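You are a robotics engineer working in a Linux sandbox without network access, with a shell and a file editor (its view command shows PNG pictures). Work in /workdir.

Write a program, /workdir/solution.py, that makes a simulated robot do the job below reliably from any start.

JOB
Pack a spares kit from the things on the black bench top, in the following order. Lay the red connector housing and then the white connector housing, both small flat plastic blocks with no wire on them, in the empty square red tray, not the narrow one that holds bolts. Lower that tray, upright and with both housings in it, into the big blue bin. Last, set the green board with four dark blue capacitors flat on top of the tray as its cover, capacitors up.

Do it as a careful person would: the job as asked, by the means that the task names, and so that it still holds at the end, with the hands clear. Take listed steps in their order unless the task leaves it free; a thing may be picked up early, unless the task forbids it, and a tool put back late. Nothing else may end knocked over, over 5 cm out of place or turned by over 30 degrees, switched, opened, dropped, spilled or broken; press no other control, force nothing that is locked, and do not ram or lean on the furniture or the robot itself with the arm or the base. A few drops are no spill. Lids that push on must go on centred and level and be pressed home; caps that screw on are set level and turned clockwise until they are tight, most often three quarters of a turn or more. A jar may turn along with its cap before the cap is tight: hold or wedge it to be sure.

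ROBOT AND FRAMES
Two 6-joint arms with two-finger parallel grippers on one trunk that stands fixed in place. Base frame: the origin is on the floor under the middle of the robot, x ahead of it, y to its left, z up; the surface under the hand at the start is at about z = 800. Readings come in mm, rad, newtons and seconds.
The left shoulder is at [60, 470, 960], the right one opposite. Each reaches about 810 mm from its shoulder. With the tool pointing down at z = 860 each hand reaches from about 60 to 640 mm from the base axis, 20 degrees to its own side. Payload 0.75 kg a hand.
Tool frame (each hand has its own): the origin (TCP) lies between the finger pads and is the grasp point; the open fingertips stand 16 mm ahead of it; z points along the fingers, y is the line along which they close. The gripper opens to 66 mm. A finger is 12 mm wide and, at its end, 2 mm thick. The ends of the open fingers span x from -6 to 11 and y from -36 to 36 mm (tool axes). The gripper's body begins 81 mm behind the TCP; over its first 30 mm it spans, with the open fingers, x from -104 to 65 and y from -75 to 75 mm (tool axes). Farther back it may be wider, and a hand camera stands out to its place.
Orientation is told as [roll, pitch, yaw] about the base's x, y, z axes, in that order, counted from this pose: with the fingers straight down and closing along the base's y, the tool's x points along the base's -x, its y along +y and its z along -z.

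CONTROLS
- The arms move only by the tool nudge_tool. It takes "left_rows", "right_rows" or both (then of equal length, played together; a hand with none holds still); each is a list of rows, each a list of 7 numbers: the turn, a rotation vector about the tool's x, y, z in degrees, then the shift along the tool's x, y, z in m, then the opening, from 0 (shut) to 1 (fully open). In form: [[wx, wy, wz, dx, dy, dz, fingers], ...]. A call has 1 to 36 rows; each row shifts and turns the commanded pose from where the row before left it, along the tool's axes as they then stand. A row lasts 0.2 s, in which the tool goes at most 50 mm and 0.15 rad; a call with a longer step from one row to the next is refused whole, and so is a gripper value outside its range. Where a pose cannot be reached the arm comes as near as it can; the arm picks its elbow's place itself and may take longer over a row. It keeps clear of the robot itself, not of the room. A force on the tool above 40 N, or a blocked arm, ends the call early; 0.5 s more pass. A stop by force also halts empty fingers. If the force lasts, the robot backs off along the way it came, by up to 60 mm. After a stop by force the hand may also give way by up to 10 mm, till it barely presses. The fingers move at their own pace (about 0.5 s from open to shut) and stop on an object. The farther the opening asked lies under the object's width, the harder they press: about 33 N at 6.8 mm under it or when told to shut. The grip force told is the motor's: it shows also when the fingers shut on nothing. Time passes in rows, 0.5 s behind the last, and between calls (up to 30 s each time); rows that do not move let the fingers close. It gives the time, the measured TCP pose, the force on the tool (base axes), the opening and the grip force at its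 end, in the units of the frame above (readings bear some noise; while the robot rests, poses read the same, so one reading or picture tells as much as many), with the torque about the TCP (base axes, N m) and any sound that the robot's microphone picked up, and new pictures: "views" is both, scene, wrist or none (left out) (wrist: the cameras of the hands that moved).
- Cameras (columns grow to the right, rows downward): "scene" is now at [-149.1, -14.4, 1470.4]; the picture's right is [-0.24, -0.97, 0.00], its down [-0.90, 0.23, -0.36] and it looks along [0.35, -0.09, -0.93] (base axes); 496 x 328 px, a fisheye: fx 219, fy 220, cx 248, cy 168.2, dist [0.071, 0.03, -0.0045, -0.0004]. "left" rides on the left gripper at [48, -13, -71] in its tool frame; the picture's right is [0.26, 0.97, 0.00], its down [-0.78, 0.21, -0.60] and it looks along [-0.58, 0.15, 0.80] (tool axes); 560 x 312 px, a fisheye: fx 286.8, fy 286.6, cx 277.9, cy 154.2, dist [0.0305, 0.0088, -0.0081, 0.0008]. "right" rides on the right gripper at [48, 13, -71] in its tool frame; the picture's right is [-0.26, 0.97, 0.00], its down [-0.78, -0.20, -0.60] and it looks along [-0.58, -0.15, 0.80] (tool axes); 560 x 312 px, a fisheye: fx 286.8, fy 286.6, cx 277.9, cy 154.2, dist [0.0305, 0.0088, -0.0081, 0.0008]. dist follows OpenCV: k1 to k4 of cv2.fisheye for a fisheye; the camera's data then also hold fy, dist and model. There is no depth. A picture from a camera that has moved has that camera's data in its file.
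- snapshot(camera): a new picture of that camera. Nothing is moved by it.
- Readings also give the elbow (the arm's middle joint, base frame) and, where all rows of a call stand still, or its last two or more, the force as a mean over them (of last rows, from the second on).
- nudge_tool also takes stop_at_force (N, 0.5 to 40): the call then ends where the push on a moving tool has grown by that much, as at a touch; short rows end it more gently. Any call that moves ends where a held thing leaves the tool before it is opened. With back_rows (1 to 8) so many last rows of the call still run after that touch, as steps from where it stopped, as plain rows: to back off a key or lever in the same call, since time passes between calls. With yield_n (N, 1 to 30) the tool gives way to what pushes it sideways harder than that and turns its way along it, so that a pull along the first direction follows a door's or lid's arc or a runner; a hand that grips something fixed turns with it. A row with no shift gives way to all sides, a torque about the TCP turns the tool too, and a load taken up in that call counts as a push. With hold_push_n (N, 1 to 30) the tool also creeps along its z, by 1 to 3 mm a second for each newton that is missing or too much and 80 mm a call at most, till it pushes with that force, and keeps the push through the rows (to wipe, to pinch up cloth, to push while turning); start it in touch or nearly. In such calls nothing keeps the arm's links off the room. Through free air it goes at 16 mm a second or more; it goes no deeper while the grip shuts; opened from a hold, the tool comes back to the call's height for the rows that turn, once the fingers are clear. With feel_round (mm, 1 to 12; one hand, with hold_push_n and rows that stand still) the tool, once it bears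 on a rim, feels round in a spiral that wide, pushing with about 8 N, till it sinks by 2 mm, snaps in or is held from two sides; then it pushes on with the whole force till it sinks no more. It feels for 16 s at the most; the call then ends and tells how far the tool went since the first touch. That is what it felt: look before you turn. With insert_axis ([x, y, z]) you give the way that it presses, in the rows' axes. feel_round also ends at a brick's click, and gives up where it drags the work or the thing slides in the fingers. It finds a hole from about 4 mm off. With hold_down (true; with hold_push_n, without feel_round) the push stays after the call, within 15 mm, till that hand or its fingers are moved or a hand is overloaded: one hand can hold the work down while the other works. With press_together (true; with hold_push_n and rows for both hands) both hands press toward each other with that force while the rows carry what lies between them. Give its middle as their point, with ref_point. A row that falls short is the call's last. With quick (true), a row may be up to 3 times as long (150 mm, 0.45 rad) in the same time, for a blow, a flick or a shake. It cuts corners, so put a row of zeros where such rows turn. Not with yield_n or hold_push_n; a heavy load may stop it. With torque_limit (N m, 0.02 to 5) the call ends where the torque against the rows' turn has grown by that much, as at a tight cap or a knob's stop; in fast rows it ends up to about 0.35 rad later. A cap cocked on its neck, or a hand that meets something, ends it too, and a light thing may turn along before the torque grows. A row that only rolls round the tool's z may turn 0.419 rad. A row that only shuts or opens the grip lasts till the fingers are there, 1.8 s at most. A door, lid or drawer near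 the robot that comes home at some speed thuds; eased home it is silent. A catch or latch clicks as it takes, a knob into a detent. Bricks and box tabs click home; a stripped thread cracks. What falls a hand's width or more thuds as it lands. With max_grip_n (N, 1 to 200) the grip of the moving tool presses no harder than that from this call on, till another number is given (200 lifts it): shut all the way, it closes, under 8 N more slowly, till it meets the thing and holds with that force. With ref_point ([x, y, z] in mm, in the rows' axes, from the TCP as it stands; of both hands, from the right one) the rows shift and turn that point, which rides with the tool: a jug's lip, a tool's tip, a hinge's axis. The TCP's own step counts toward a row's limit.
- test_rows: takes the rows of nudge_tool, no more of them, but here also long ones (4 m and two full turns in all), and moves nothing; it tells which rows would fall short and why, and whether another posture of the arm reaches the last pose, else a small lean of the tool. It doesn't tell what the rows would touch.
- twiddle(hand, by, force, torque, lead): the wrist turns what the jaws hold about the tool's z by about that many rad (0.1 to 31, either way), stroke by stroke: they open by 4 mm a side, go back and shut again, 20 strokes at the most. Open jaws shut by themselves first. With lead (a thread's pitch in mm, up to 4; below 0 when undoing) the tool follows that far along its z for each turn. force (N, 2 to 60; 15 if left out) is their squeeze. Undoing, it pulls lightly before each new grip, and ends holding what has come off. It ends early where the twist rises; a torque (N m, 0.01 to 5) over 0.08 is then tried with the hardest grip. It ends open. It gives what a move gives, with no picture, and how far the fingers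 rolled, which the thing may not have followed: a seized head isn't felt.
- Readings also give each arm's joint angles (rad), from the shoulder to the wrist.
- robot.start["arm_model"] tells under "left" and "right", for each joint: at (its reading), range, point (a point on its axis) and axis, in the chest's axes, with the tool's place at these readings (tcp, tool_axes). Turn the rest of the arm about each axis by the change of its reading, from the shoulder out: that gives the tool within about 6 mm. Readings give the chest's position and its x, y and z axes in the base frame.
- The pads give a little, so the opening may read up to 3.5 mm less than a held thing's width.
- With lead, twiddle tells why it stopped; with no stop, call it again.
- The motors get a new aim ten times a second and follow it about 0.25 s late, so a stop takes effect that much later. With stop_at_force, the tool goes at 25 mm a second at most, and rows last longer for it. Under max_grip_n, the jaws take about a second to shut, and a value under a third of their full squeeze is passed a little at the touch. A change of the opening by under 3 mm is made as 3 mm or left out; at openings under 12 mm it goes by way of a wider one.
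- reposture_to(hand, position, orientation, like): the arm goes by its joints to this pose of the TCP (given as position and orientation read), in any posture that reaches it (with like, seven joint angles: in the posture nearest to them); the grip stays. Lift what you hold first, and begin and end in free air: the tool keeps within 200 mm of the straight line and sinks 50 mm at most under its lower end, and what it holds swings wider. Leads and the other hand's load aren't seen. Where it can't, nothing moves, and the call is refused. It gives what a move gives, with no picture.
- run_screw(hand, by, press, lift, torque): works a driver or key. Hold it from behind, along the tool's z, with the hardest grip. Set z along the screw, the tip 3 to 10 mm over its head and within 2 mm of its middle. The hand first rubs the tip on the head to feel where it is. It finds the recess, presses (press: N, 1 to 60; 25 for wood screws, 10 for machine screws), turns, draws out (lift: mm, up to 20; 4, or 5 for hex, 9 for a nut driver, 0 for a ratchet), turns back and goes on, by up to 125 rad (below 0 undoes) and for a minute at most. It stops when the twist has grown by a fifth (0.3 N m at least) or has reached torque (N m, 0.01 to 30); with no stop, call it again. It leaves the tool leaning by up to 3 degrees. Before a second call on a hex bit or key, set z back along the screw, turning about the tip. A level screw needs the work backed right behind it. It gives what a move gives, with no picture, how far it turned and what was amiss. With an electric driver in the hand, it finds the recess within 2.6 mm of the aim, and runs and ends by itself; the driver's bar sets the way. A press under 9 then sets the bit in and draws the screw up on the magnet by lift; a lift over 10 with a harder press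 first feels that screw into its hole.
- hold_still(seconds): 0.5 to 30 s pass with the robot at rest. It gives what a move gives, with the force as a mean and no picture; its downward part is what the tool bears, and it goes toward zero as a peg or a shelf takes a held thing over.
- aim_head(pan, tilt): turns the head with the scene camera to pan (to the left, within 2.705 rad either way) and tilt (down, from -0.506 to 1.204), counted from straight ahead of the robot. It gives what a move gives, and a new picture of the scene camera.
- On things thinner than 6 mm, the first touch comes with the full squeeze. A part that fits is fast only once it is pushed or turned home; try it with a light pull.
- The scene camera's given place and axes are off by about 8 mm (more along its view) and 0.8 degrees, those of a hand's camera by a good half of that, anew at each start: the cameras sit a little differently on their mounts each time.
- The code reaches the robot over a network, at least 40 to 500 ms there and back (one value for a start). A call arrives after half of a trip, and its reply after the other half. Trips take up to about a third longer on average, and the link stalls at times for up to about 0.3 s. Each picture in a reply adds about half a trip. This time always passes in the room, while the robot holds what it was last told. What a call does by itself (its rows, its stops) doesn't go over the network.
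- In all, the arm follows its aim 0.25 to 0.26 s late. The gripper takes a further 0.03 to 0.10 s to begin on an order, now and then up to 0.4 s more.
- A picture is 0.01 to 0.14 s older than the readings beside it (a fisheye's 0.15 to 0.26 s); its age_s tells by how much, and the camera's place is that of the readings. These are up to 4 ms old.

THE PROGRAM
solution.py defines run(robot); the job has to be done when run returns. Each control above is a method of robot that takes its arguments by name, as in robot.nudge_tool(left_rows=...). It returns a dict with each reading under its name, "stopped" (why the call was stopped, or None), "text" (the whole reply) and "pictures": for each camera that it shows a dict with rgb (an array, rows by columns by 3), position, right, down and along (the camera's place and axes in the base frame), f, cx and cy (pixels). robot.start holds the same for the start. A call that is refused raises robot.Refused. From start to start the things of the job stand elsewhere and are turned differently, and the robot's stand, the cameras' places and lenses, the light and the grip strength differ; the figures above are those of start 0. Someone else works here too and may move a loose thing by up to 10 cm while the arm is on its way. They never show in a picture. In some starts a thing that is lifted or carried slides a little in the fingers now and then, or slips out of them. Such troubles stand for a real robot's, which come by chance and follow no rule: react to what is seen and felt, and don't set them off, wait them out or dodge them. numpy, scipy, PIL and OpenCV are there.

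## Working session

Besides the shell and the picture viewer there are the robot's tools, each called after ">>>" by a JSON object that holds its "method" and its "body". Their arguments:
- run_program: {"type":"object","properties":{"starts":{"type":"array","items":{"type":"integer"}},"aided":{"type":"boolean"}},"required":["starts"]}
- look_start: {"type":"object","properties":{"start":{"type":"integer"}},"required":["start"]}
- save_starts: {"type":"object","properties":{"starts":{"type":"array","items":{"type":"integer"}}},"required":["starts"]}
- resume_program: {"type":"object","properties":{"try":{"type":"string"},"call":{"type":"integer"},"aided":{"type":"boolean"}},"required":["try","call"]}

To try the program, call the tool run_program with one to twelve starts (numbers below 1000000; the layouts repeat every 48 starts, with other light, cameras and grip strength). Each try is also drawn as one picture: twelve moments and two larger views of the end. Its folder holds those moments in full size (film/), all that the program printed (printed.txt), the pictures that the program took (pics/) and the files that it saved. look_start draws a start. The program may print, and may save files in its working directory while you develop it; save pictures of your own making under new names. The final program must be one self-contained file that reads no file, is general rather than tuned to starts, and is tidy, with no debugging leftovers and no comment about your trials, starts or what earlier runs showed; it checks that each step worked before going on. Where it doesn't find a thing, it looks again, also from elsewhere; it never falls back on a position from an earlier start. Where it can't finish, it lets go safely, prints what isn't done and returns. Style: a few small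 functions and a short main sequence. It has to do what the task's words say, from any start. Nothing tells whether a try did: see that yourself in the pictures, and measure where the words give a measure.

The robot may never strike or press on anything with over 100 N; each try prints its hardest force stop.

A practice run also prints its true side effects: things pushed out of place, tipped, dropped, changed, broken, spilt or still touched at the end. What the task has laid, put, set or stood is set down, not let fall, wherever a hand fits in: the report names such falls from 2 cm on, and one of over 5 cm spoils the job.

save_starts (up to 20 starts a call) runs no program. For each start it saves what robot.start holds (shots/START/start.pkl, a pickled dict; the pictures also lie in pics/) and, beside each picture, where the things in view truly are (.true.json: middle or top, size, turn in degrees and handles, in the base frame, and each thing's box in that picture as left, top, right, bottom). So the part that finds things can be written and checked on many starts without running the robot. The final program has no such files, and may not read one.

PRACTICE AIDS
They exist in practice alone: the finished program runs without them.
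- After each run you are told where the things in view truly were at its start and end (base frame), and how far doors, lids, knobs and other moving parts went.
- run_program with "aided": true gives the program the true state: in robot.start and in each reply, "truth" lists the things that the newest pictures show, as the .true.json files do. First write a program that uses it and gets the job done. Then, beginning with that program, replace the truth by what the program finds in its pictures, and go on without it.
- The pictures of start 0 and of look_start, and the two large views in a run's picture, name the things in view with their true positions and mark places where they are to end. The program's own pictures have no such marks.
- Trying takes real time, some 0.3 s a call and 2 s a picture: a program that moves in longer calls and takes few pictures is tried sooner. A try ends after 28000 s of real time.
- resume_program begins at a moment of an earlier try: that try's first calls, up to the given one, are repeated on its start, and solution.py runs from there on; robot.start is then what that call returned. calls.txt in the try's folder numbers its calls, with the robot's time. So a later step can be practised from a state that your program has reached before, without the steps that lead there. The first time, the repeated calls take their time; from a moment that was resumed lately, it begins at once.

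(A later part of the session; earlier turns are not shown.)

View /workdir/v/a.png

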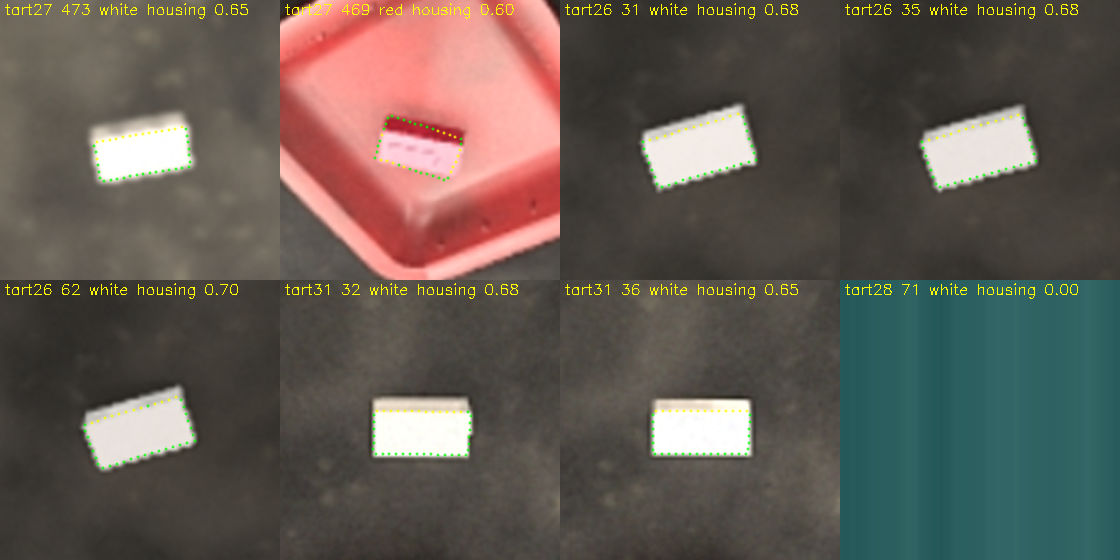

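```bash
cd /workdir && ls && wc -l src/*.py && cat src/a_geom.py src/b_shapes.py
```

```text
D.pkl
an1.py
an10.py
an11.py
an12.py
an2.py
an3.py
an4.py
an5.py
an6.py
an7.py
an8.py
an9.py
base.py
cam.py
dbg.py
ed.py
ex1.py
ex2.py
ex3.py
ex4.py
ex5.py
fingers.py
kin.py
lib.py
mk.sh
mkex.py
mont.py
mount.pkl
nt.sh
pics
rd.py
runs
shots
show.py
solution.py
src
src_old
start0
summ.py
sv.py
t_fill.py
t_head.py
t_hous.py
t_over.py
t_peek.py
t_plan.py
t_scene.py
t_wrist.py
tab.py
tr.py
v
vis0.py
  117 src/a_geom.py
  134 src/b_shapes.py
  195 src/c_vision.py
  189 src/d_arm.py
  180 src/e_bench.py
  200 src/f_job.py
 1015 total
"""Pack a spares kit: two housings into the tray, the tray into the bin, the board on top.

Lengths are in mm, angles in rad, poses are 4 x 4 matrices in the base frame.
A thing's pose has its origin in the middle of its underside.
"""
import contextlib
import itertools
from collections import namedtuple

import cv2
import numpy as np
from numpy.linalg import inv, norm
from scipy.optimize import least_squares
from scipy.spatial.transform import Rotation

BENCH = 800.0                           # height of the bench top
BENCH_AREA = ((150, 620), (-560, 560))  # x and y spans in which loose things are sought
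PLINTH = (184.0, 840.0)                 # x and z of the edge of the robot's own base, which the hands shun
SAFE = 950.0                            # height of the TCP at which an empty hand clears all things
SAG = 32.0                              # how far a rising hand may stay below its command
TIP = 16.0                              # fingertips ahead of the TCP
WRIST = 200.0                           # wrist centre behind the TCP
REACH = 580.0                           # shoulder to wrist centre; farther out, friction reads as force
WIDEST = 66.0                           # full opening of the gripper
FIRM, GENTLE = 200, 12                  # limits of the grip force, in N
DOWN = np.diag([-1.0, 1.0, -1.0, 1.0])  # fingers down, closing along y


class Failed(Exception):
    """A step did not work, and may be tried again."""


class Lost(Exception):
    """A thing is nowhere to be seen."""


# ---------------------------------------------------------------- geometry

def shift(x=0.0, y=0.0, z=0.0):
    pose = np.eye(4)
    pose[:3, 3] = x, y, z
    return pose


def turn(x=0.0, y=0.0, z=0.0):
    pose = np.eye(4)
    pose[:3, :3] = Rotation.from_rotvec([x, y, z]).as_matrix()
    return pose


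def about(point, rotation):
    return shift(*point) @ rotation @ shift(*-point)


def rotvec(pose):
    return Rotation.from_matrix(pose[:3, :3]).as_rotvec()


def apply(pose, points):
    return np.asarray(points, float) @ pose[:3, :3].T + pose[:3, 3]


def wrap(angle, period=2 * np.pi):
    return (angle + period / 2) % period - period / 2


def lean_of(axis):
    """Rotation vector that takes the vertical onto this axis."""
    side = np.cross([0, 0, 1], axis)
    return side / (norm(side) + 1e-12) * np.arctan2(norm(side), axis[2])


def yaw_of(pose):
    level = turn(*-lean_of(pose[:3, 2])) @ pose
    return np.arctan2(level[1, 0], level[0, 0])


def tilt_of(pose):
    return norm(lean_of(pose[:3, 2]))


def apart(a, b):
    """Level distance between two poses."""
    return norm(a[:2, 3] - b[:2, 3])


def around(pose, distance):
    """The part of the bench within this distance of the pose, as x and y spans."""
    return [np.clip((middle - distance, middle + distance), *span) + (0, 5)
            for middle, span in zip(pose[:2, 3], BENCH_AREA)]


def ring(length, width, radius, z, centre=(0, 0)):
    """Points round a level rectangle with rounded corners."""
    points = []
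    for quarter, corner in enumerate([(1, 1), (-1, 1), (-1, -1), (1, -1)]):
        middle = centre + np.multiply(corner, (length / 2 - radius, width / 2 - radius))
        for angle in (quarter + np.linspace(0, 1, 5 if radius else 1)) * np.pi / 2:
            points.append([*(middle + radius * np.array([np.cos(angle), np.sin(angle)])), z])
    return np.array(points)


def prism(length, width, radius, low, high, centre=(0, 0)):
    return np.vstack([ring(length, width, radius, z, centre) for z in (low, high)])


def lattice(centre, half, step=10):
    """Points that fill a box."""
    axes = [np.linspace(c - h, c + h, int(2 * h / step) + 2) for c, h in zip(centre, half)]
    return np.stack(np.meshgrid(*axes), -1).reshape(-1, 3)


def both_fingers(points, gap):
    """One finger's points, given from its pad outward, for both sides of the gap."""
    return [(np.array(points, float) + (0, gap / 2, 0)) * (1, side, 1) for side in (1, -1)]


# ---------------------------------------------------------------- the things and the hand

def whiteness(r, g, b):
    """High where it is bright and without tint; glare turns the red housing a pale pink, which must not count."""
    purity = 2 * np.min([r, g, b], 0) - np.max([r, g, b], 0) - 4 * np.maximum(r - g - 18, 0)
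    return np.maximum(purity, 0) ** 3 / 4e4


# Each colour is a function of red, green and blue, with the levels for "surely not" and "surely".
COLOURS = {
    "red": (lambda r, g, b: r - g, 15, 45),
    "pink": (lambda r, g, b: np.minimum(np.minimum(r - g, 3 * (b - g) + 15), 110), 25, 60),
    "white": (whiteness, 20, 80),
    "blue": (lambda r, g, b: np.minimum(b - r, 80), 25, 60),
    "green": (lambda r, g, b: g - b / 2, 48, 75),
    "violet": (lambda r, g, b: b - g, 20, 50),
    "lid": (lambda r, g, b: g - b, -50, -20),
    "dark": (lambda r, g, b: -np.clip(np.max([r, g, b], 0), 75, 135), -135, -75),
}

# pose: the tool in the thing's frame; hover: height above it for the last look;
# opening, release: of the fingers; gaps: between which they read when they hold the thing.
Grasp = namedtuple("Grasp", "pose hover opening release gaps force cost")


class Shape:
    """A thing's model.

    parts: (colour, corner points of a convex body, number of outline samples)
    faces: (colour, level outline, width of the unlike border round it), for the coarse search
    blocks: (centre, half size) of boxes that the hand has to keep clear of
    masts: convex bodies that hide the outline of the first part
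    toppled: the shapes that it has when it lies another way up
    """

    def __init__(self, name, parts, faces=(), blocks=(), grasps=(), masts=(), toppled=(), period=np.pi, lowest=-1):
        self.name, self.parts, self.faces, self.blocks, self.grasps = name, parts, faces, blocks, grasps
        self.masts, self.toppled, self.period, self.lowest = masts, toppled, period, lowest
        self.size = np.ptp(np.vstack([part[1] for part in parts]), axis=0)


def headings(count):
    return [turn(z=2 * np.pi * index / count) for index in range(count)]


def housing_shape(name, colour, shown):
    """A housing is pinched across its width or, failing that, its length, fingertips near the bench.

    shown: how far down from the top its sides have its colour.
    """
    grasps = [Grasp(heading @ shift(z=max(6 * pitch, -12 * pitch) - 0.5) @ turn(y=pitch) @ shift(z=TIP) @ DOWN,
                    28, width + 20, width + 8, (4, width + 8), FIRM, 2 * abs(pitch) + width / 20)
              for heading, width in zip(headings(4), (14, 28, 14, 28))
              for pitch in (0, -0.22, 0.22, -0.42, 0.42, -0.6, 0.6)]
    flat, on_side = ([(colour, prism(28, width, 0, (1 - shown) * height, height), 40)]
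                     for width, height in ((14, 9), (9, 14)))
    return Shape(name, flat, [(colour, ring(30, 16, 0, 7), 9)], [((0, 0, 4.5), (14, 7, 4.5))], grasps,
                 toppled=[Shape(name, on_side)])


def tray_grasps():
    """The tray is pinched deep in the middle of a wall, the fingers leaning as the wall does.

    The grip is gentle: a hard one would jerk a sagging tray level and flick the housings out.
    """
    return [Grasp(heading @ shift(0, -wall, TRAY_HEIGHT) @ turn(x=0.37) @ shift(z=9 * abs(pitch) - 15.5)
                  @ turn(y=pitch) @ shift(z=TIP) @ side @ DOWN, 38, 26, 24, (0.5, 7), GENTLE, 3 * abs(pitch))
            for heading, wall in zip(headings(4), (49.5, 52, 49.5, 52))
            for side in headings(2) for pitch in (0, -0.2, 0.2, -0.4, 0.4)]


def board_grasps():
    """The board is taken across its capacitors, a finger in the notch between each pair."""
    return [Grasp(shift(*CLUSTER, BOARD_HEIGHT - 25) @ heading @ turn(y=pitch) @ shift(z=TIP) @ DOWN,
                  42, WIDEST, WIDEST, (50, 64.5), FIRM, 10 * abs(pitch))
            for heading in headings(4) for pitch in (0, -0.18, 0.18)]


def walls(length, width, thickness, height):
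    along = [((0, side * (width - thickness) / 2, height / 2), (length / 2, thickness / 2, height / 2))
             for side in (1, -1)]
    across = [((side * (length - thickness) / 2, 0, height / 2), (thickness / 2, width / 2, height / 2))
              for side in (1, -1)]
    return along + across


def hand_points(opening):
    """Points all over the fingers, their rail and the camera's mount, in the tool's frame."""
    finger = []
    for depth in range(-16, 82, 6):
        width, thickness = (np.interp(depth, (-16, 14, 46), sizes) for sizes in ((6, 15, 28), (2, 15, 26)))
        finger += itertools.product((-width, 0, width), (0, thickness / 2, thickness), [-depth])
    body = [((0, 0, -96), (25, 75, 15)), ((-20, 0, -96), (85, 30, 15)), ((52, 0, -78), (13, 25, 12))]
    return np.vstack(both_fingers(finger, opening) + [lattice(*box, step=14) for box in body])


TRAY_FLOOR, TRAY_HEIGHT, BIN_FLOOR, BIN_HEIGHT, BOARD_HEIGHT = 3.0, 22.0, 4.0, 80.0, 51.0
CAPACITORS = np.array([(-37.6, -4.0), (-38.6, 30.0), (-4.6, -6.0), (-4.6, 29.0)])
CLUSTER = CAPACITORS.mean(axis=0)

RED = housing_shape("red housing", "pink", 1)
WHITE = housing_shape("white housing", "white", 0)
TRAY = Shape("tray",
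             [("red", np.vstack([prism(118.7, 113.7, 19, 20.5, TRAY_HEIGHT), ring(81, 76, 5, 0)]), 80)],
             [("red", ring(118, 113, 19, TRAY_HEIGHT), 14)], walls(118, 113, 16, TRAY_HEIGHT), tray_grasps())
BIN = Shape("bin",
            [("blue", np.vstack([prism(214, 274, 19, 78.5, BIN_HEIGHT), ring(180, 240, 8, 0)]), 100)],
            [("blue", ring(214, 274, 19, BIN_HEIGHT), 20)], walls(214, 274, 14, BIN_HEIGHT))
BOARD = Shape("board",
              [("green", prism(126, 106, 0, 1, 2.6), 80)]
              + [("lid", ring(22.8, 22.8, 11.4, 50.8, centre), 16) for centre in CAPACITORS],
              [("green", ring(126, 106, 0, 2), 12), ("violet", ring(66, 66, 16, 48, CLUSTER), 12)],
              [((0, 0, 9), (63, 53, 9)), ((*CLUSTER, 25.5), (33, 33, 25.5))], board_grasps(),
              [prism(35, 35, 17.5, 2, 52, centre) for centre in CAPACITORS], period=2 * np.pi)
HOUSINGS = (RED, WHITE)

FINGER_END = [(6, 2, 16), (6, 0, 16), (-3.8, 0, 16), (12.1, 14.9, -14), (-21.5, 4.9, -34)]
FINGER_FRONT = FINGER_END + [(15, 21, -28), (15, 3, -28), (-21.5, 25, -34)]
FINGER_BACK = [(x, y, z) for x in (17, -30) for y, z in ((3, -28), (36, -28), (3, -60), (45, -60))]
FINGERS = Shape("fingers", [("dark", end, 60) for end in both_fingers(FINGER_END, WIDEST)], lowest=-13)

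# support: what the thing goes in or on; seats: its good poses there; play: how far from the support's
# middle it may end; landmark: what is looked at before it is set down.
Step = namedtuple("Step", "support seats play landmark")
IN_TRAY = Step(TRAY, [side @ shift(17, 0, TRAY_FLOOR) @ heading for side in headings(8) for heading in headings(12)],
               (40, 38), TRAY)
STEPS = {
    RED: IN_TRAY,
    WHITE: IN_TRAY,
    TRAY: Step(BIN, [shift(0, y, BIN_FLOOR) @ heading for y in (-38, 38) for heading in headings(4)], (22, 54), BIN),
    BOARD: Step(TRAY, [shift(z=TRAY_HEIGHT) @ heading for heading in headings(2)], (8, 8), BIN),
}
```

```bash
cd /workdir && cat src/c_vision.py
```

```text
# ---------------------------------------------------------------- seeing

# fitting: the share of the visible outline that lies on edges; visible: the share of the outline in sight.
Fit = namedtuple("Fit", "pose fitting visible")


def camera_pose(picture):
    pose = shift(*picture["position"])
    axes = np.column_stack([picture["right"], picture["down"], picture["along"]])
    pose[:3, :3] = Rotation.from_matrix(axes).as_matrix()
    return pose


def balanced(rgb):
    """The picture's channels, smoothed, with the colour cast of its grey parts taken out."""
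    rgb = cv2.GaussianBlur(rgb.astype(np.float32), (0, 0), 0.7)
    grey = rgb[(np.ptp(rgb, axis=2) < 0.25 * rgb.max(axis=2)) & (rgb.max(axis=2) < 240)]
    cast = np.median(grey / grey.mean(axis=1, keepdims=True), axis=0) if len(grey) else 1
    return cv2.split(rgb / np.float32(cast))


class View:
    """A picture with its camera's pose, and the bodies that block its sight."""

    def __init__(self, picture, camera, screens=()):
        self.picture, self.camera = picture, camera
        self.rgb = balanced(picture["rgb"])
        self.clear = self.uncovered(screens)

    def project(self, points):
        lens = self.picture
        x, y, z = np.moveaxis(apply(inv(self.camera), points), -1, 0)
        off_axis = np.hypot(x, y) + 1e-9
        angle = np.minimum(np.arctan2(off_axis, z), 1.6)
        scale = angle * np.polyval([*lens["dist"][::-1], 1], angle ** 2) / off_axis
        return np.stack([lens["cx"] + lens["f"] * scale * x, lens["cy"] + lens["fy"] * scale * y], -1)

    def uncovered(self, bodies):
        """Mask of the pixels away from these convex bodies and from the picture's edge."""
        mask = np.ones(self.rgb[0].shape, np.float32)
        share = np.linspace(0, 0.5, 3)[:, None, None, None]
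        for body in bodies:
            pixels = self.project((body[:, None] * share + body * (1 - share)).reshape(-1, 3))
            cv2.fillConvexPoly(mask, cv2.convexHull(pixels.round().astype(np.int32)), 0)
        return cv2.erode(mask, np.ones((5, 5), np.uint8), borderValue=0)

    def colour(self, name):
        return COLOURS[name][0](*self.rgb)

    def likeness(self, name):
        """From -1 (not this colour) to 1 (this colour); 0 where the sight is blocked."""
        low, high = COLOURS[name][1:]
        return np.clip(2 * (self.colour(name) - low) / (high - low) - 1, -1, 1) * self.clear


def sample(image, pixels):
    """The image's values at these places, 0 outside it."""
    grid = pixels.reshape(len(pixels), -1, 2).astype(np.float32)
    return cv2.remap(image, grid, None, cv2.INTER_LINEAR).reshape(pixels.shape[:-1])


def stencil(outline, border, yaw, cell):
    """Weights that reward a face's colour inside its outline and punish it in the border."""
    half = int((norm(outline[:, :2], axis=1).max() + border) / cell) + 2
    inside = np.zeros((2 * half + 1,) * 2, np.uint8)
    corners = apply(turn(z=yaw), outline)[:, :2] / cell + half
    cv2.fillConvexPoly(inside, (corners * 16).round().astype(np.int32), 1, shift=4)
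    around = (cv2.distanceTransform(1 - inside, cv2.DIST_L2, 3) * cell <= border) & (inside == 0)
    return (inside / inside.sum() - around / around.sum()).astype(np.float32) / 2


def search(view, shape, area, level, count=1):
    """The best places for a shape that stands at this level, as (score, pose), by colour alone."""
    cell = np.clip(np.ptp(shape.faces[0][1][:, 0]) / 40, 1.5, 5)
    margin = int(norm(shape.faces[0][1][:, :2], axis=1).max() / cell) + 8
    xs, ys = (np.arange(low - margin * cell, high + margin * cell, cell) for low, high in area)
    yaws = np.arange(0, shape.period, np.radians(7.5))
    scores = np.ones((len(yaws), len(ys), len(xs)), np.float32)
    for colour, outline, border in shape.faces:
        ground = np.stack(np.broadcast_arrays(xs, ys[:, None], level + outline[0, 2]), -1)
        plan = sample(view.likeness(colour), view.project(ground))
        for score, yaw in zip(scores, yaws):
            match = cv2.filter2D(plan, -1, stencil(outline, border, yaw, cell), borderType=cv2.BORDER_CONSTANT)
            score *= np.maximum(match, 0) ** (1 / len(shape.faces))
    scores, xs, ys = scores[:, margin:-margin, margin:-margin], xs[margin:-margin], ys[margin:-margin]
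    found = []
    for _ in range(count):
        k, j, i = np.unravel_index(scores.argmax(), scores.shape)
        found.append((float(scores[k, j, i]), shift(xs[i], ys[j], level) @ turn(z=yaws[k])))
        scores[:, np.hypot(xs - xs[i], ys[:, None] - ys[j]) < 30] = -1
    return found


def silhouette(body, eye, count):
    """Evenly spread points on a convex body's outline as seen from the eye, with their tangents."""
    sight = body - eye
    ahead = sight.mean(axis=0) / norm(sight.mean(axis=0))
    right = np.cross(np.eye(3)[np.abs(ahead).argmin()], ahead)
    flat = np.column_stack([sight @ right, sight @ np.cross(ahead, right)]) / (sight @ ahead)[:, None]
    start = cv2.convexHull(1000 * flat.astype(np.float32), returnPoints=False).ravel()
    end = np.roll(start, -1)
    marks = np.r_[0, np.cumsum(norm(flat[end] - flat[start], axis=1))]
    where = np.interp((np.arange(count) + 0.5) / count * marks[-1], marks, np.arange(len(marks)))
    side = where.astype(int)
    tangents = body[end[side]] - body[start[side]]
    return body[start[side]] + tangents * (where - side)[:, None], tangents


def match_edges(view, shape, pose, span):
    """For each outline sample in sight: its point, the edge pixel within span, its normal, its strength."""
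    steps = np.arange(-span - 1, span + 1.01, 0.25)
    matches = []
    for index, (colour, body, count) in enumerate(shape.parts):
        points, tangents = silhouette(body, (inv(pose) @ view.camera)[:3, 3], count)
        pixels = view.project(apply(pose, points))
        normals = (view.project(apply(pose, points + 0.01 * tangents)) - pixels)[:, ::-1] * (1, -1)
        normals /= norm(normals, axis=1, keepdims=True) + 1e-12
        clear = view.clear * view.uncovered([apply(pose, mast) for mast in shape.masts if index == 0])
        lines = pixels[:, None] + normals[:, None] * steps[:, None]
        profiles = sample(view.colour(colour), lines)
        falls = (profiles[:, :-8] - profiles[:, 8:]) * (sample(clear, lines[:, 4:-4]) > 0.99)
        best = (falls * (1 - 0.4 * (steps[4:-4] / (span + 2)) ** 2)).argmax(axis=1)
        edges = pixels + normals * steps[best + 4, None]
        seen = (sample(clear, pixels) > 0.99) & (points[:, 2] > shape.lowest)
        matches.append([column[seen] for column in (points, edges, normals, falls.max(axis=1))])
    return [np.concatenate(column) for column in zip(*matches)]


def fit(view, shape, guess, pivot, spread, spans=(14, 8, 4, 2, 2)):
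    """Lay the shape's outline on the picture's edges.

    spread: how far the guess may be off, in tilts about the pivot, in yaw and in shifts.
    """
    def posed(change):
        tilt_x, tilt_y, yaw, *step = change * spread
        return about(pivot, turn(tilt_x, tilt_y)) @ shift(*step) @ about(guess[:3, 3], turn(z=yaw)) @ guess

    def misfit(change):
        return ((view.project(apply(posed(change), points)) - edges) * normals).sum(axis=1)

    def cost(change):
        return np.r_[weights * misfit(change), change]

    change = np.zeros(6)
    for span in spans:
        points, edges, normals, strength = match_edges(view, shape, posed(change), span)
        if len(points) < 8:
            return Fit(guess, 0, 0)
        for _ in range(3):
            weights = (strength > 10) / np.hypot(max(0.7, span / 4), misfit(change))
            change = least_squares(cost, change, method="lm", max_nfev=20).x
    fitting = (strength > 10) & (np.abs(misfit(change)) < 1.2)
    return Fit(posed(change), fitting.mean(), len(points) / sum(part[2] for part in shape.parts))


def merit(tried):
    """An outline that fits only when tilted is likely that of a thing turned another way."""
    return tried.fitting - tilt_of(tried.pose)


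def refit(view, shape, guess, pivot, doubt):
    """Fit a shape that should be near the guess. doubt: of the camera's tilt and of its height."""
    size = np.ptp(view.project(apply(guess, shape.faces[0][1])), axis=0).max()
    spans = np.clip(np.round(size * np.array([0.14, 0.08, 0.04, 0.02, 0])), 2, (24, 14, 8, 4, 2))
    spread = np.array([doubt[0], doubt[0], 0.3, 25, 25, doubt[1]])
    return max((fit(view, form, guess, pivot, spread, spans) for form in (shape, *shape.toppled)), key=merit)


def locate(view, shape, area, level, pivot, doubt):
    """Search for a standing shape and fit it, in each quarter turn that its outline nearly allows."""
    quarters, enough = (1, 0.9) if shape in HOUSINGS else (round(shape.period / (np.pi / 2)), 0.4)
    fits = [refit(view, shape, place @ quarter, pivot, doubt)
            for score, place in search(view, shape, area, level, 2) if score > 0.12
            for quarter in headings(4)[:quarters]]
    return max(fits, key=lambda tried: merit(tried) * min(tried.visible, enough), default=Fit(np.eye(4), 0, 0))


def mismatch(view, shape, place):
    """The share of the pixels on and round a thing's place whose colour speaks against its being there."""
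    colour, body, _ = shape.parts[0]
    outside, beyond = (view.uncovered([apply(place, body * (scale, scale, 1))]) for scale in (1, 1.6))
    wrong = view.likeness(colour) * (2 * outside - 1) > 0.5
    return (wrong[beyond == 0].sum() + 100) / (view.clear[beyond == 0].sum() + 100)


def overhang(view, board):
    """How far the tray lies off the middle of the board on it, by the red that shows round the board."""
    plane = np.mgrid[-100:101, -100:101, :1].T[0]
    red = plane[sample(view.likeness("red"), view.project(apply(board, plane))) > 0, :2]
    if len(red) < 30:
        return np.zeros(2)
    (low, high), half = np.percentile(red, (1, 99), axis=0), TRAY.size[:2] / 2 + 1
    return np.maximum(high - half, 0) + np.minimum(low + half, 0)
```

```bash
cd /workdir && cat src/d_arm.py src/e_bench.py
```

```text
# ---------------------------------------------------------------- the arms

class Arm:
    """One arm. It takes and gives true poses: the readings, corrected by what its camera has seen."""

    def __init__(self, robot, side):
        self.robot, self.side = robot, side
        start = robot.start
        self.shoulder = np.add(start["arm_model"][side]["point"][1], start["chest position"])
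        self.home = shift(250, 0.85 * self.shoulder[1], 1050) @ DOWN
        self.twist, self.rise = np.eye(4), 0.0
        self.setbacks = []
        self.read(start)
        self.command, self.opening, self.astray = self.reading, WIDEST, False
        self.mount = inv(self.reading) @ camera_pose(start["pictures"][side])

    def read(self, reply):
        self.reading = shift(*reply[self.side + "_position"])
        orientation = Rotation.from_euler("xyz", reply[self.side + "_orientation"])
        self.reading[:3, :3] = orientation.as_matrix() @ DOWN[:3, :3]
        self.gap, self.joints = reply[self.side + "_finger_gap"], list(reply[self.side + "_joint angles"])

    def as_true(self, pose):
        return shift(z=self.rise) @ about(pose[:3, 3], self.twist) @ pose

    def as_read(self, pose):
        return shift(z=-self.rise) @ about(pose[:3, 3], inv(self.twist)) @ pose

    @property
    def pose(self):
        return self.as_true(self.reading)

    def bearing(self, point):
        return np.arctan2(*(point - self.shoulder)[1::-1])

    def span(self, pose):
        """The way from the shoulder to the wrist centre."""
        return apply(self.as_read(pose), (0, 0, -WRIST)) - self.shoulder

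    def posture(self, pose):
        """The wrist's x and y, the TCP's z, the tool's lean in its own axes, its yaw from the arm's bearing."""
        wrist, upright = apply(pose, (0, 0, -WRIST)), pose @ DOWN
        yaw = yaw_of(upright)
        lean = lean_of((turn(z=-yaw) @ upright)[:3, 2])
        return np.r_[wrist[:2], pose[2, 3], lean[:2], wrap(yaw - self.bearing(wrist))]

    def pose_in(self, posture):
        x, y, z, lean_x, lean_y, yaw = posture
        tool = turn(z=yaw + self.bearing(np.array([x, y, 0]))) @ turn(lean_x, lean_y) @ DOWN
        return shift(*(WRIST * tool[:2, 2] + (x, y)), z) @ tool

    def strain(self, pose):
        """How near the pose takes the arm to a limit or to a straight wrist; from 1 on it is too near."""
        span = self.span(pose)
        if not 200 < norm(span) < REACH - 8:
            return np.inf
        slope = np.arccos(norm(span) / 606) - np.arcsin(span[2] / norm(span))
        forearm = np.r_[np.cos(slope) * span[:2] / norm(span[:2]), -np.sin(slope)]
        bend = np.arccos(forearm @ pose[:3, 2])
        return max(norm(span) / (REACH - 8), abs(self.posture(pose)[5]) / 2.7, 0.4 / bend, bend / 2.05)

    def misgiving(self, pose):
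        """How like the pose is to those in which something has gone wrong."""
        return sum(max(0, 1.5 - 3 * norm(rotvec(inv(pose) @ bad))) for bad in self.setbacks if apart(pose, bad) < 30)

    def raised(self, pose, height):
        """The pose at this height or above, drawn toward the shoulder as far as the reach demands."""
        pose = shift(z=max(0, height - pose[2, 3])) @ pose
        x, y, z = self.span(pose)
        excess = max(0, 1 - np.sqrt(REACH ** 2 - z ** 2) / np.hypot(x, y))
        return shift(-excess * x, -excess * y) @ pose

    def route(self, start, end, pace):
        """Poses on a smooth way that stays in reach, and keeps a held thing as level as at both ends."""
        start, end = self.posture(start), self.posture(end)
        for count in itertools.count(1):
            shares = (1 - np.cos(np.linspace(0, np.pi, count + 1))) / 2
            path = [self.raised(self.pose_in(start + (end - start) * share), 0) for share in shares]
            steps = [inv(before) @ after for before, after in zip(path, path[1:])]
            if all(norm(step[:3, 3]) < 48 * pace and norm(rotvec(step)) < 0.145 for step in steps):
                return path[1:]

    def play(self, commands, **options):
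        """Take the commanded pose through these. Returns the last reply."""
        rows = []
        for before, after in zip([self.command] + commands, commands):
            step = inv(before) @ after
            rows.append([*np.degrees(rotvec(step)), *(step[:3, 3] / 1000), self.opening / WIDEST])
        for first in range(0, len(rows), 36):
            reply = self.robot.nudge_tool(**{self.side + "_rows": np.array(rows[first:first + 36]).tolist()},
                                          **options)
            self.read(reply)
            if reply["stopped"] or "out of reach" in reply["text"]:
                self.command, self.astray = self.reading, True
                raise Failed(f"the {self.side} arm stopped short: {reply['stopped'] or 'out of reach'}")
        self.command = commands[-1]
        return reply

    def go(self, *poses, pace=1.0):
        legs = zip([self.as_true(self.command), *poses], poses)
        self.play([self.as_read(pose) for start, end in legs for pose in self.route(start, end, pace)])

    def lift(self, height):
        """Rise straight up. The joints' friction pulls a rising hand inward, so the command leads outward."""
        start = self.as_true(self.command)
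        if start[2, 3] < height - 5:
            span = self.span(start)[:2]
            start = shift(*(4 * span / norm(span)), 15) @ start
            self.go(start, shift(z=max(0, height - start[2, 3])) @ start, pace=0.6)

    def travel(self, pose, height=SAFE):
        """Go up to the height, across, and down to the pose."""
        self.lift(height)
        self.go(self.raised(pose, height))
        if pose[2, 3] < height:
            self.go(pose, pace=0.6)

    def lower(self, pose):
        """Come down in short steps, until there or until the hand bears on something.

        The command keeps its lead over the hand. Returns how far above the pose the hand ended.
        """
        sideways = np.clip((self.command - self.reading)[:2, 3], -8, 8)
        while (above := self.pose[2, 3] - pose[2, 3]) > 1.5:
            lead = (self.command - self.reading)[:3, 3]
            if lead[2] < -4:
                break
            if above > 5:
                sideways = np.clip(lead[:2], -8, 8)
            self.go(shift(*sideways, lead[2] + max(0, above - 10)) @ pose, pace=0.2)
        return above

    def reset(self, pose):
        """Go by the joints to a pose in free air; the commanded pose is then known exactly."""
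        aim = self.as_read(pose)
        orientation = Rotation.from_matrix((aim @ DOWN)[:3, :3]).as_euler("xyz")
        self.read(self.robot.reposture_to(hand=self.side, position=aim[:3, 3].tolist(),
                                          orientation=orientation.tolist(), like=self.joints))
        self.command, self.astray = aim, False

    def regain(self):
        """After a move that stopped short, rise clear and take up a known command again."""
        if self.astray:
            self.lift(self.pose[2, 3] + 50)
            self.reset(self.raised(self.pose, self.pose[2, 3] + 15))

    def park(self):
        if apart(self.pose, self.home) > 40 or self.pose[2, 3] < SAFE:
            self.travel(self.home)

    def grip(self, opening, force=FIRM):
        self.opening = min(opening, WIDEST)
        self.play([self.command] * 2, max_grip_n=force)

    def view(self, screens=()):
        picture = self.play([self.command], views="wrist")["pictures"][self.side]
        fingers = both_fingers(FINGER_FRONT, self.gap) + both_fingers(FINGER_BACK, self.gap)
        return View(picture, self.pose @ self.mount, [*screens, *(apply(self.pose, body) for body in fingers)])

    def vantage(self, shape, point):
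        """A pose from which the hand's camera has the whole of a thing at this point before it."""
        distance = 160 + 0.33 * shape.size.max()
        poses = [shift(*point) @ turn(z=self.bearing(point)) @ turn(y=-pitch)
                 @ shift(20 - 0.42 * distance, 0, distance) @ DOWN for pitch in np.arange(0, 0.7, 0.1)]
        return next((pose for pose in poses if self.strain(pose) < 0.99), self.raised(poses[-1], SAFE))

    def level(self, seen, level):
        """Correct the readings so that a thing seen standing at this level does so. Returns its pose."""
        upright = turn(*-lean_of(seen[:3, 2]))
        levelled = about(self.pose[:3, 3], upright) @ seen
        step = level - levelled[2, 3]
        if abs(self.rise + step) > 9:
            return seen
        self.twist, self.rise = upright @ self.twist, self.rise + step
        return shift(z=step) @ levelled

    def calibrate_mount(self):
        """Find where the camera truly sits, from the open fingers against the room's bright wall."""
        for pitch in (1.1, 1.25, 0.95):
            self.go(shift(380, 0.64 * self.shoulder[1], 1150) @ turn(y=-pitch) @ DOWN)
            view = View(self.view().picture, self.mount)
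            fingers = fit(view, FINGERS, np.eye(4), self.mount[:3, 3],
                          np.array([0.006, 0.006, 0.006, 6, 6, 8]), (25, 18, 10, 5, 3, 2))
            if fingers.fitting > 0.8:
                self.mount = inv(fingers.pose) @ self.mount
                return
        print(f"The {self.side} camera does not make out its fingers; its place is taken as given.")


# ---------------------------------------------------------------- where the things are

class Bench:
    """The things' places as last seen, and the looking that keeps them true."""

    def __init__(self, robot, arms):
        self.robot, self.arms = robot, arms
        self.places = {}
        self.busy = None   # the arm that is over the bench
        self.front = None  # the bench reaches at least to this x, since things were found standing there

    def use(self, arm):
        self.busy = arm
        for other in self.arms:
            if other is not arm:
                other.park()

    def over(self, support, place):
        """Whether the place lies within the support's rim."""
        if support not in self.places:
            return False
        return (np.abs((inv(self.places[support]) @ place)[:2, 3]) < support.size[:2] / 2 - 10).all()

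    def ground(self, shape, place):
        """The height at which the thing would stand at this place."""
        in_bin = shape is not BIN and self.over(BIN, place)
        on_tray = shape not in (BIN, TRAY) and self.over(TRAY, place)
        return BENCH + in_bin * BIN_FLOOR + on_tray * (TRAY_HEIGHT if shape is BOARD else TRAY_FLOOR)

    def settle(self, shape, place):
        """Note a thing's place; what it bears has gone with it, by the least turn that its outline allows."""
        if shape in (BIN, TRAY) and shape in self.places:
            before = self.places[shape]
            turned = turn(z=wrap(yaw_of(place) - yaw_of(before), np.pi / 2))
            motion = shift(*place[:3, 3]) @ turned @ shift(*-before[:3, 3])
            for other, old in list(self.places.items()):
                if other not in (BIN, shape) and self.over(shape, old):
                    self.places[other] = motion @ old
        self.places[shape] = place

    def seated(self, shape):
        """Whether the thing is where its step is to leave it."""
        step = STEPS[shape]
        if shape not in self.places or step.support not in self.places:
            return False
        local = inv(self.places[step.support]) @ self.places[shape]
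        inside = (np.abs(local[:2, 3]) < step.play).all()
        flat = tilt_of(local) < 0.08 and abs(local[2, 3] - step.seats[0][2, 3]) < 7
        square = abs(wrap(yaw_of(local), np.pi)) < 0.15
        return inside and (shape in HOUSINGS or flat) and (shape is not BOARD or square)

    def room(self, points, leaving_out):
        """The least distance from the points to the things and the robot's base."""
        least = min(100.0, norm(np.maximum(points[:, ::2] - PLINTH, 0), axis=1).min())
        for shape, place in self.places.items():
            if shape not in leaving_out:
                centres, halves = np.transpose(shape.blocks, (1, 0, 2))
                beyond = np.abs(apply(inv(place), points)[:, None] - centres) - halves
                least = min(least, np.sqrt((np.maximum(beyond, 0) ** 2).sum(axis=2).min()))
        return least

    def screens(self, shape, held=None):
        """What may hide the thing or be taken for it: a held thing, and the board with its white parts."""
        screens = {BOARD: self.places.get(BOARD), **dict([held] if held else [])}
        return [apply(place, body) for other, place in screens.items() if other is not shape and place is not None
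                for body in [other.parts[0][1], *(lattice(*block, step=500) for block in other.blocks)]]

    def sight(self, arm, shape, guess, whole=False, held=None):
        """Look for the thing at or near the guess, from where the hand is. Notes and returns its place, or None.

        whole: the hand stands back to see all of it, so that a large thing also tells how the hand leans.
        """
        view, pivot = arm.view(self.screens(shape, held)), arm.pose[:3, 3]
        gauge = whole and shape not in HOUSINGS
        least = (0.5 if shape in HOUSINGS else 0.15) + 0.15 * whole
        doubt = (0.04, 4) if gauge else (0.005, 1.5) if shape in HOUSINGS else (0.01, 2)
        level = self.ground(shape, guess)
        seen = refit(view, shape, shift(*guess[:2, 3], level) @ turn(z=yaw_of(guess)), pivot, doubt)
        if merit(seen) < (0.93 if gauge else 0.82) or seen.visible < least:
            found = locate(view, shape, around(guess, 130), level, pivot, doubt)
            seen = max(seen, found, key=lambda tried: merit(tried) * (tried.visible > least))
        lookalikes = gauge or (whole and not self.over(TRAY, seen.pose))
        if seen.fitting < (0.73 if lookalikes else 0.6) or seen.visible < least:
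            return None
        place = seen.pose @ turn(z=shape.period * round((yaw_of(guess) - yaw_of(seen.pose)) / shape.period))
        if gauge and seen.visible > 0.45 and tilt_of(place) < 0.06:
            place = arm.level(place, self.ground(shape, place))
        self.settle(shape, place)
        return place

    def overview(self, pan=0.0, tilt=0.85):
        self.use(None)
        return self.robot.aim_head(pan=pan, tilt=tilt)["pictures"]["scene"]

    def glimpses(self, picture, shape):
        """Likely places of the thing in a picture of the head camera, the best first."""
        view = View(picture, camera_pose(picture), self.screens(shape))
        return [place for score, place in search(view, shape, BENCH_AREA, BENCH, 3) if score > 0.2]

    def guesses(self, shape):
        """Where to look: where the thing was, where the head sees something like it, then all over."""
        if shape in self.places:
            yield self.places[shape]
        for pan, tilt in ((0, 0.85), (-0.3, 1.05)):
            yield from self.glimpses(self.overview(pan, tilt), shape)
        for y, x in itertools.product(range(-400, 401, 160), (280, 480)):
            yield shift(x, y, BENCH)

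    def inspect(self, arm, shape, guess):
        self.use(arm)
        arm.opening = WIDEST
        arm.travel(arm.vantage(shape, guess[:3, 3]))
        return self.sight(arm, shape, guess, whole=True)

    def find(self, shape, arm=None):
        """Find the thing in the middle of a hand camera's view, that of the nearer hand unless one is named."""
        for guess in self.guesses(shape):
            for _ in range(3):
                nearer = min(self.arms, key=lambda arm: norm(guess[:3, 3] - arm.shoulder))
                seen = self.inspect(arm or nearer, shape, guess)
                if seen is None:
                    break
                if apart(seen, guess) < 40:
                    return seen
                guess = seen
        self.places.pop(shape, None)
        raise Lost(f"the {shape.name} is not to be found")

    def calibrate(self, arm, shape, picture):
        """Learn how the hand is truly turned: its tilt from a standing thing, its yaw from the head's picture of it."""
        self.places[shape] = arm.level(self.find(shape, arm), BENCH)
        seen, view = self.find(shape, arm), View(picture, camera_pose(picture))
        told = locate(view, shape, around(seen, 40), BENCH, view.camera[:3, 3], (0.01, 8))
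        error = wrap(yaw_of(told.pose) - yaw_of(seen), np.pi / 2)
        if told.fitting > 0.5 and abs(error) < 0.2:
            arm.twist = turn(z=error) @ arm.twist
            self.find(shape, arm)
        else:
            print(f"The {arm.side} hand's yaw is taken as read.")

    def survey(self):
        """Calibrate both hands, and get to know where everything is."""
        for arm in self.arms:
            arm.calibrate_mount()
            arm.park()
            arm.reset(arm.home)
        picture = self.overview()
        for shape in (BOARD, BIN, TRAY, RED, WHITE):
            for place in self.glimpses(picture, shape)[:1]:
                self.places[shape] = place
        for arm, shape in zip(self.arms, (BOARD, BIN)):
            self.calibrate(arm, shape, picture)
            self.find(TRAY, arm)
        for shape in HOUSINGS:
            self.find(shape)
        self.front = min(place[0, 3] - shape.size[1] / 3 for shape, place in self.places.items())

    def peek(self):
        """If the board lies on the tray, see whether the tray has stayed under it."""
        board, tray = self.places[BOARD], self.places[TRAY]
        if apart(board, tray) < 30:
            view = self.busy.view(self.screens(TRAY))
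            tray = shift(*(apply(board, (*overhang(view, board), 0)) - tray[:3, 3])[:2]) @ tray
            seen = refit(view, TRAY, tray, self.busy.pose[:3, 3], (0.005, 1))
            self.settle(TRAY, seen.pose if seen.fitting > 0.8 and seen.visible > 0.2 else tray)
            self.places[BOARD] = board

    def review(self, shape):
        """Look again at all that this thing's step may have changed."""
        if shape not in HOUSINGS:
            self.find(BIN)
        if shape is BOARD and apart(self.find(BOARD), self.places[TRAY]) < 110:
            self.peek()
            return
        self.find(TRAY)
        for housing in HOUSINGS[:1 if shape is RED else 2]:
            if self.sight(self.busy, housing, self.places[housing], whole=True) is None:
                self.find(housing)
```

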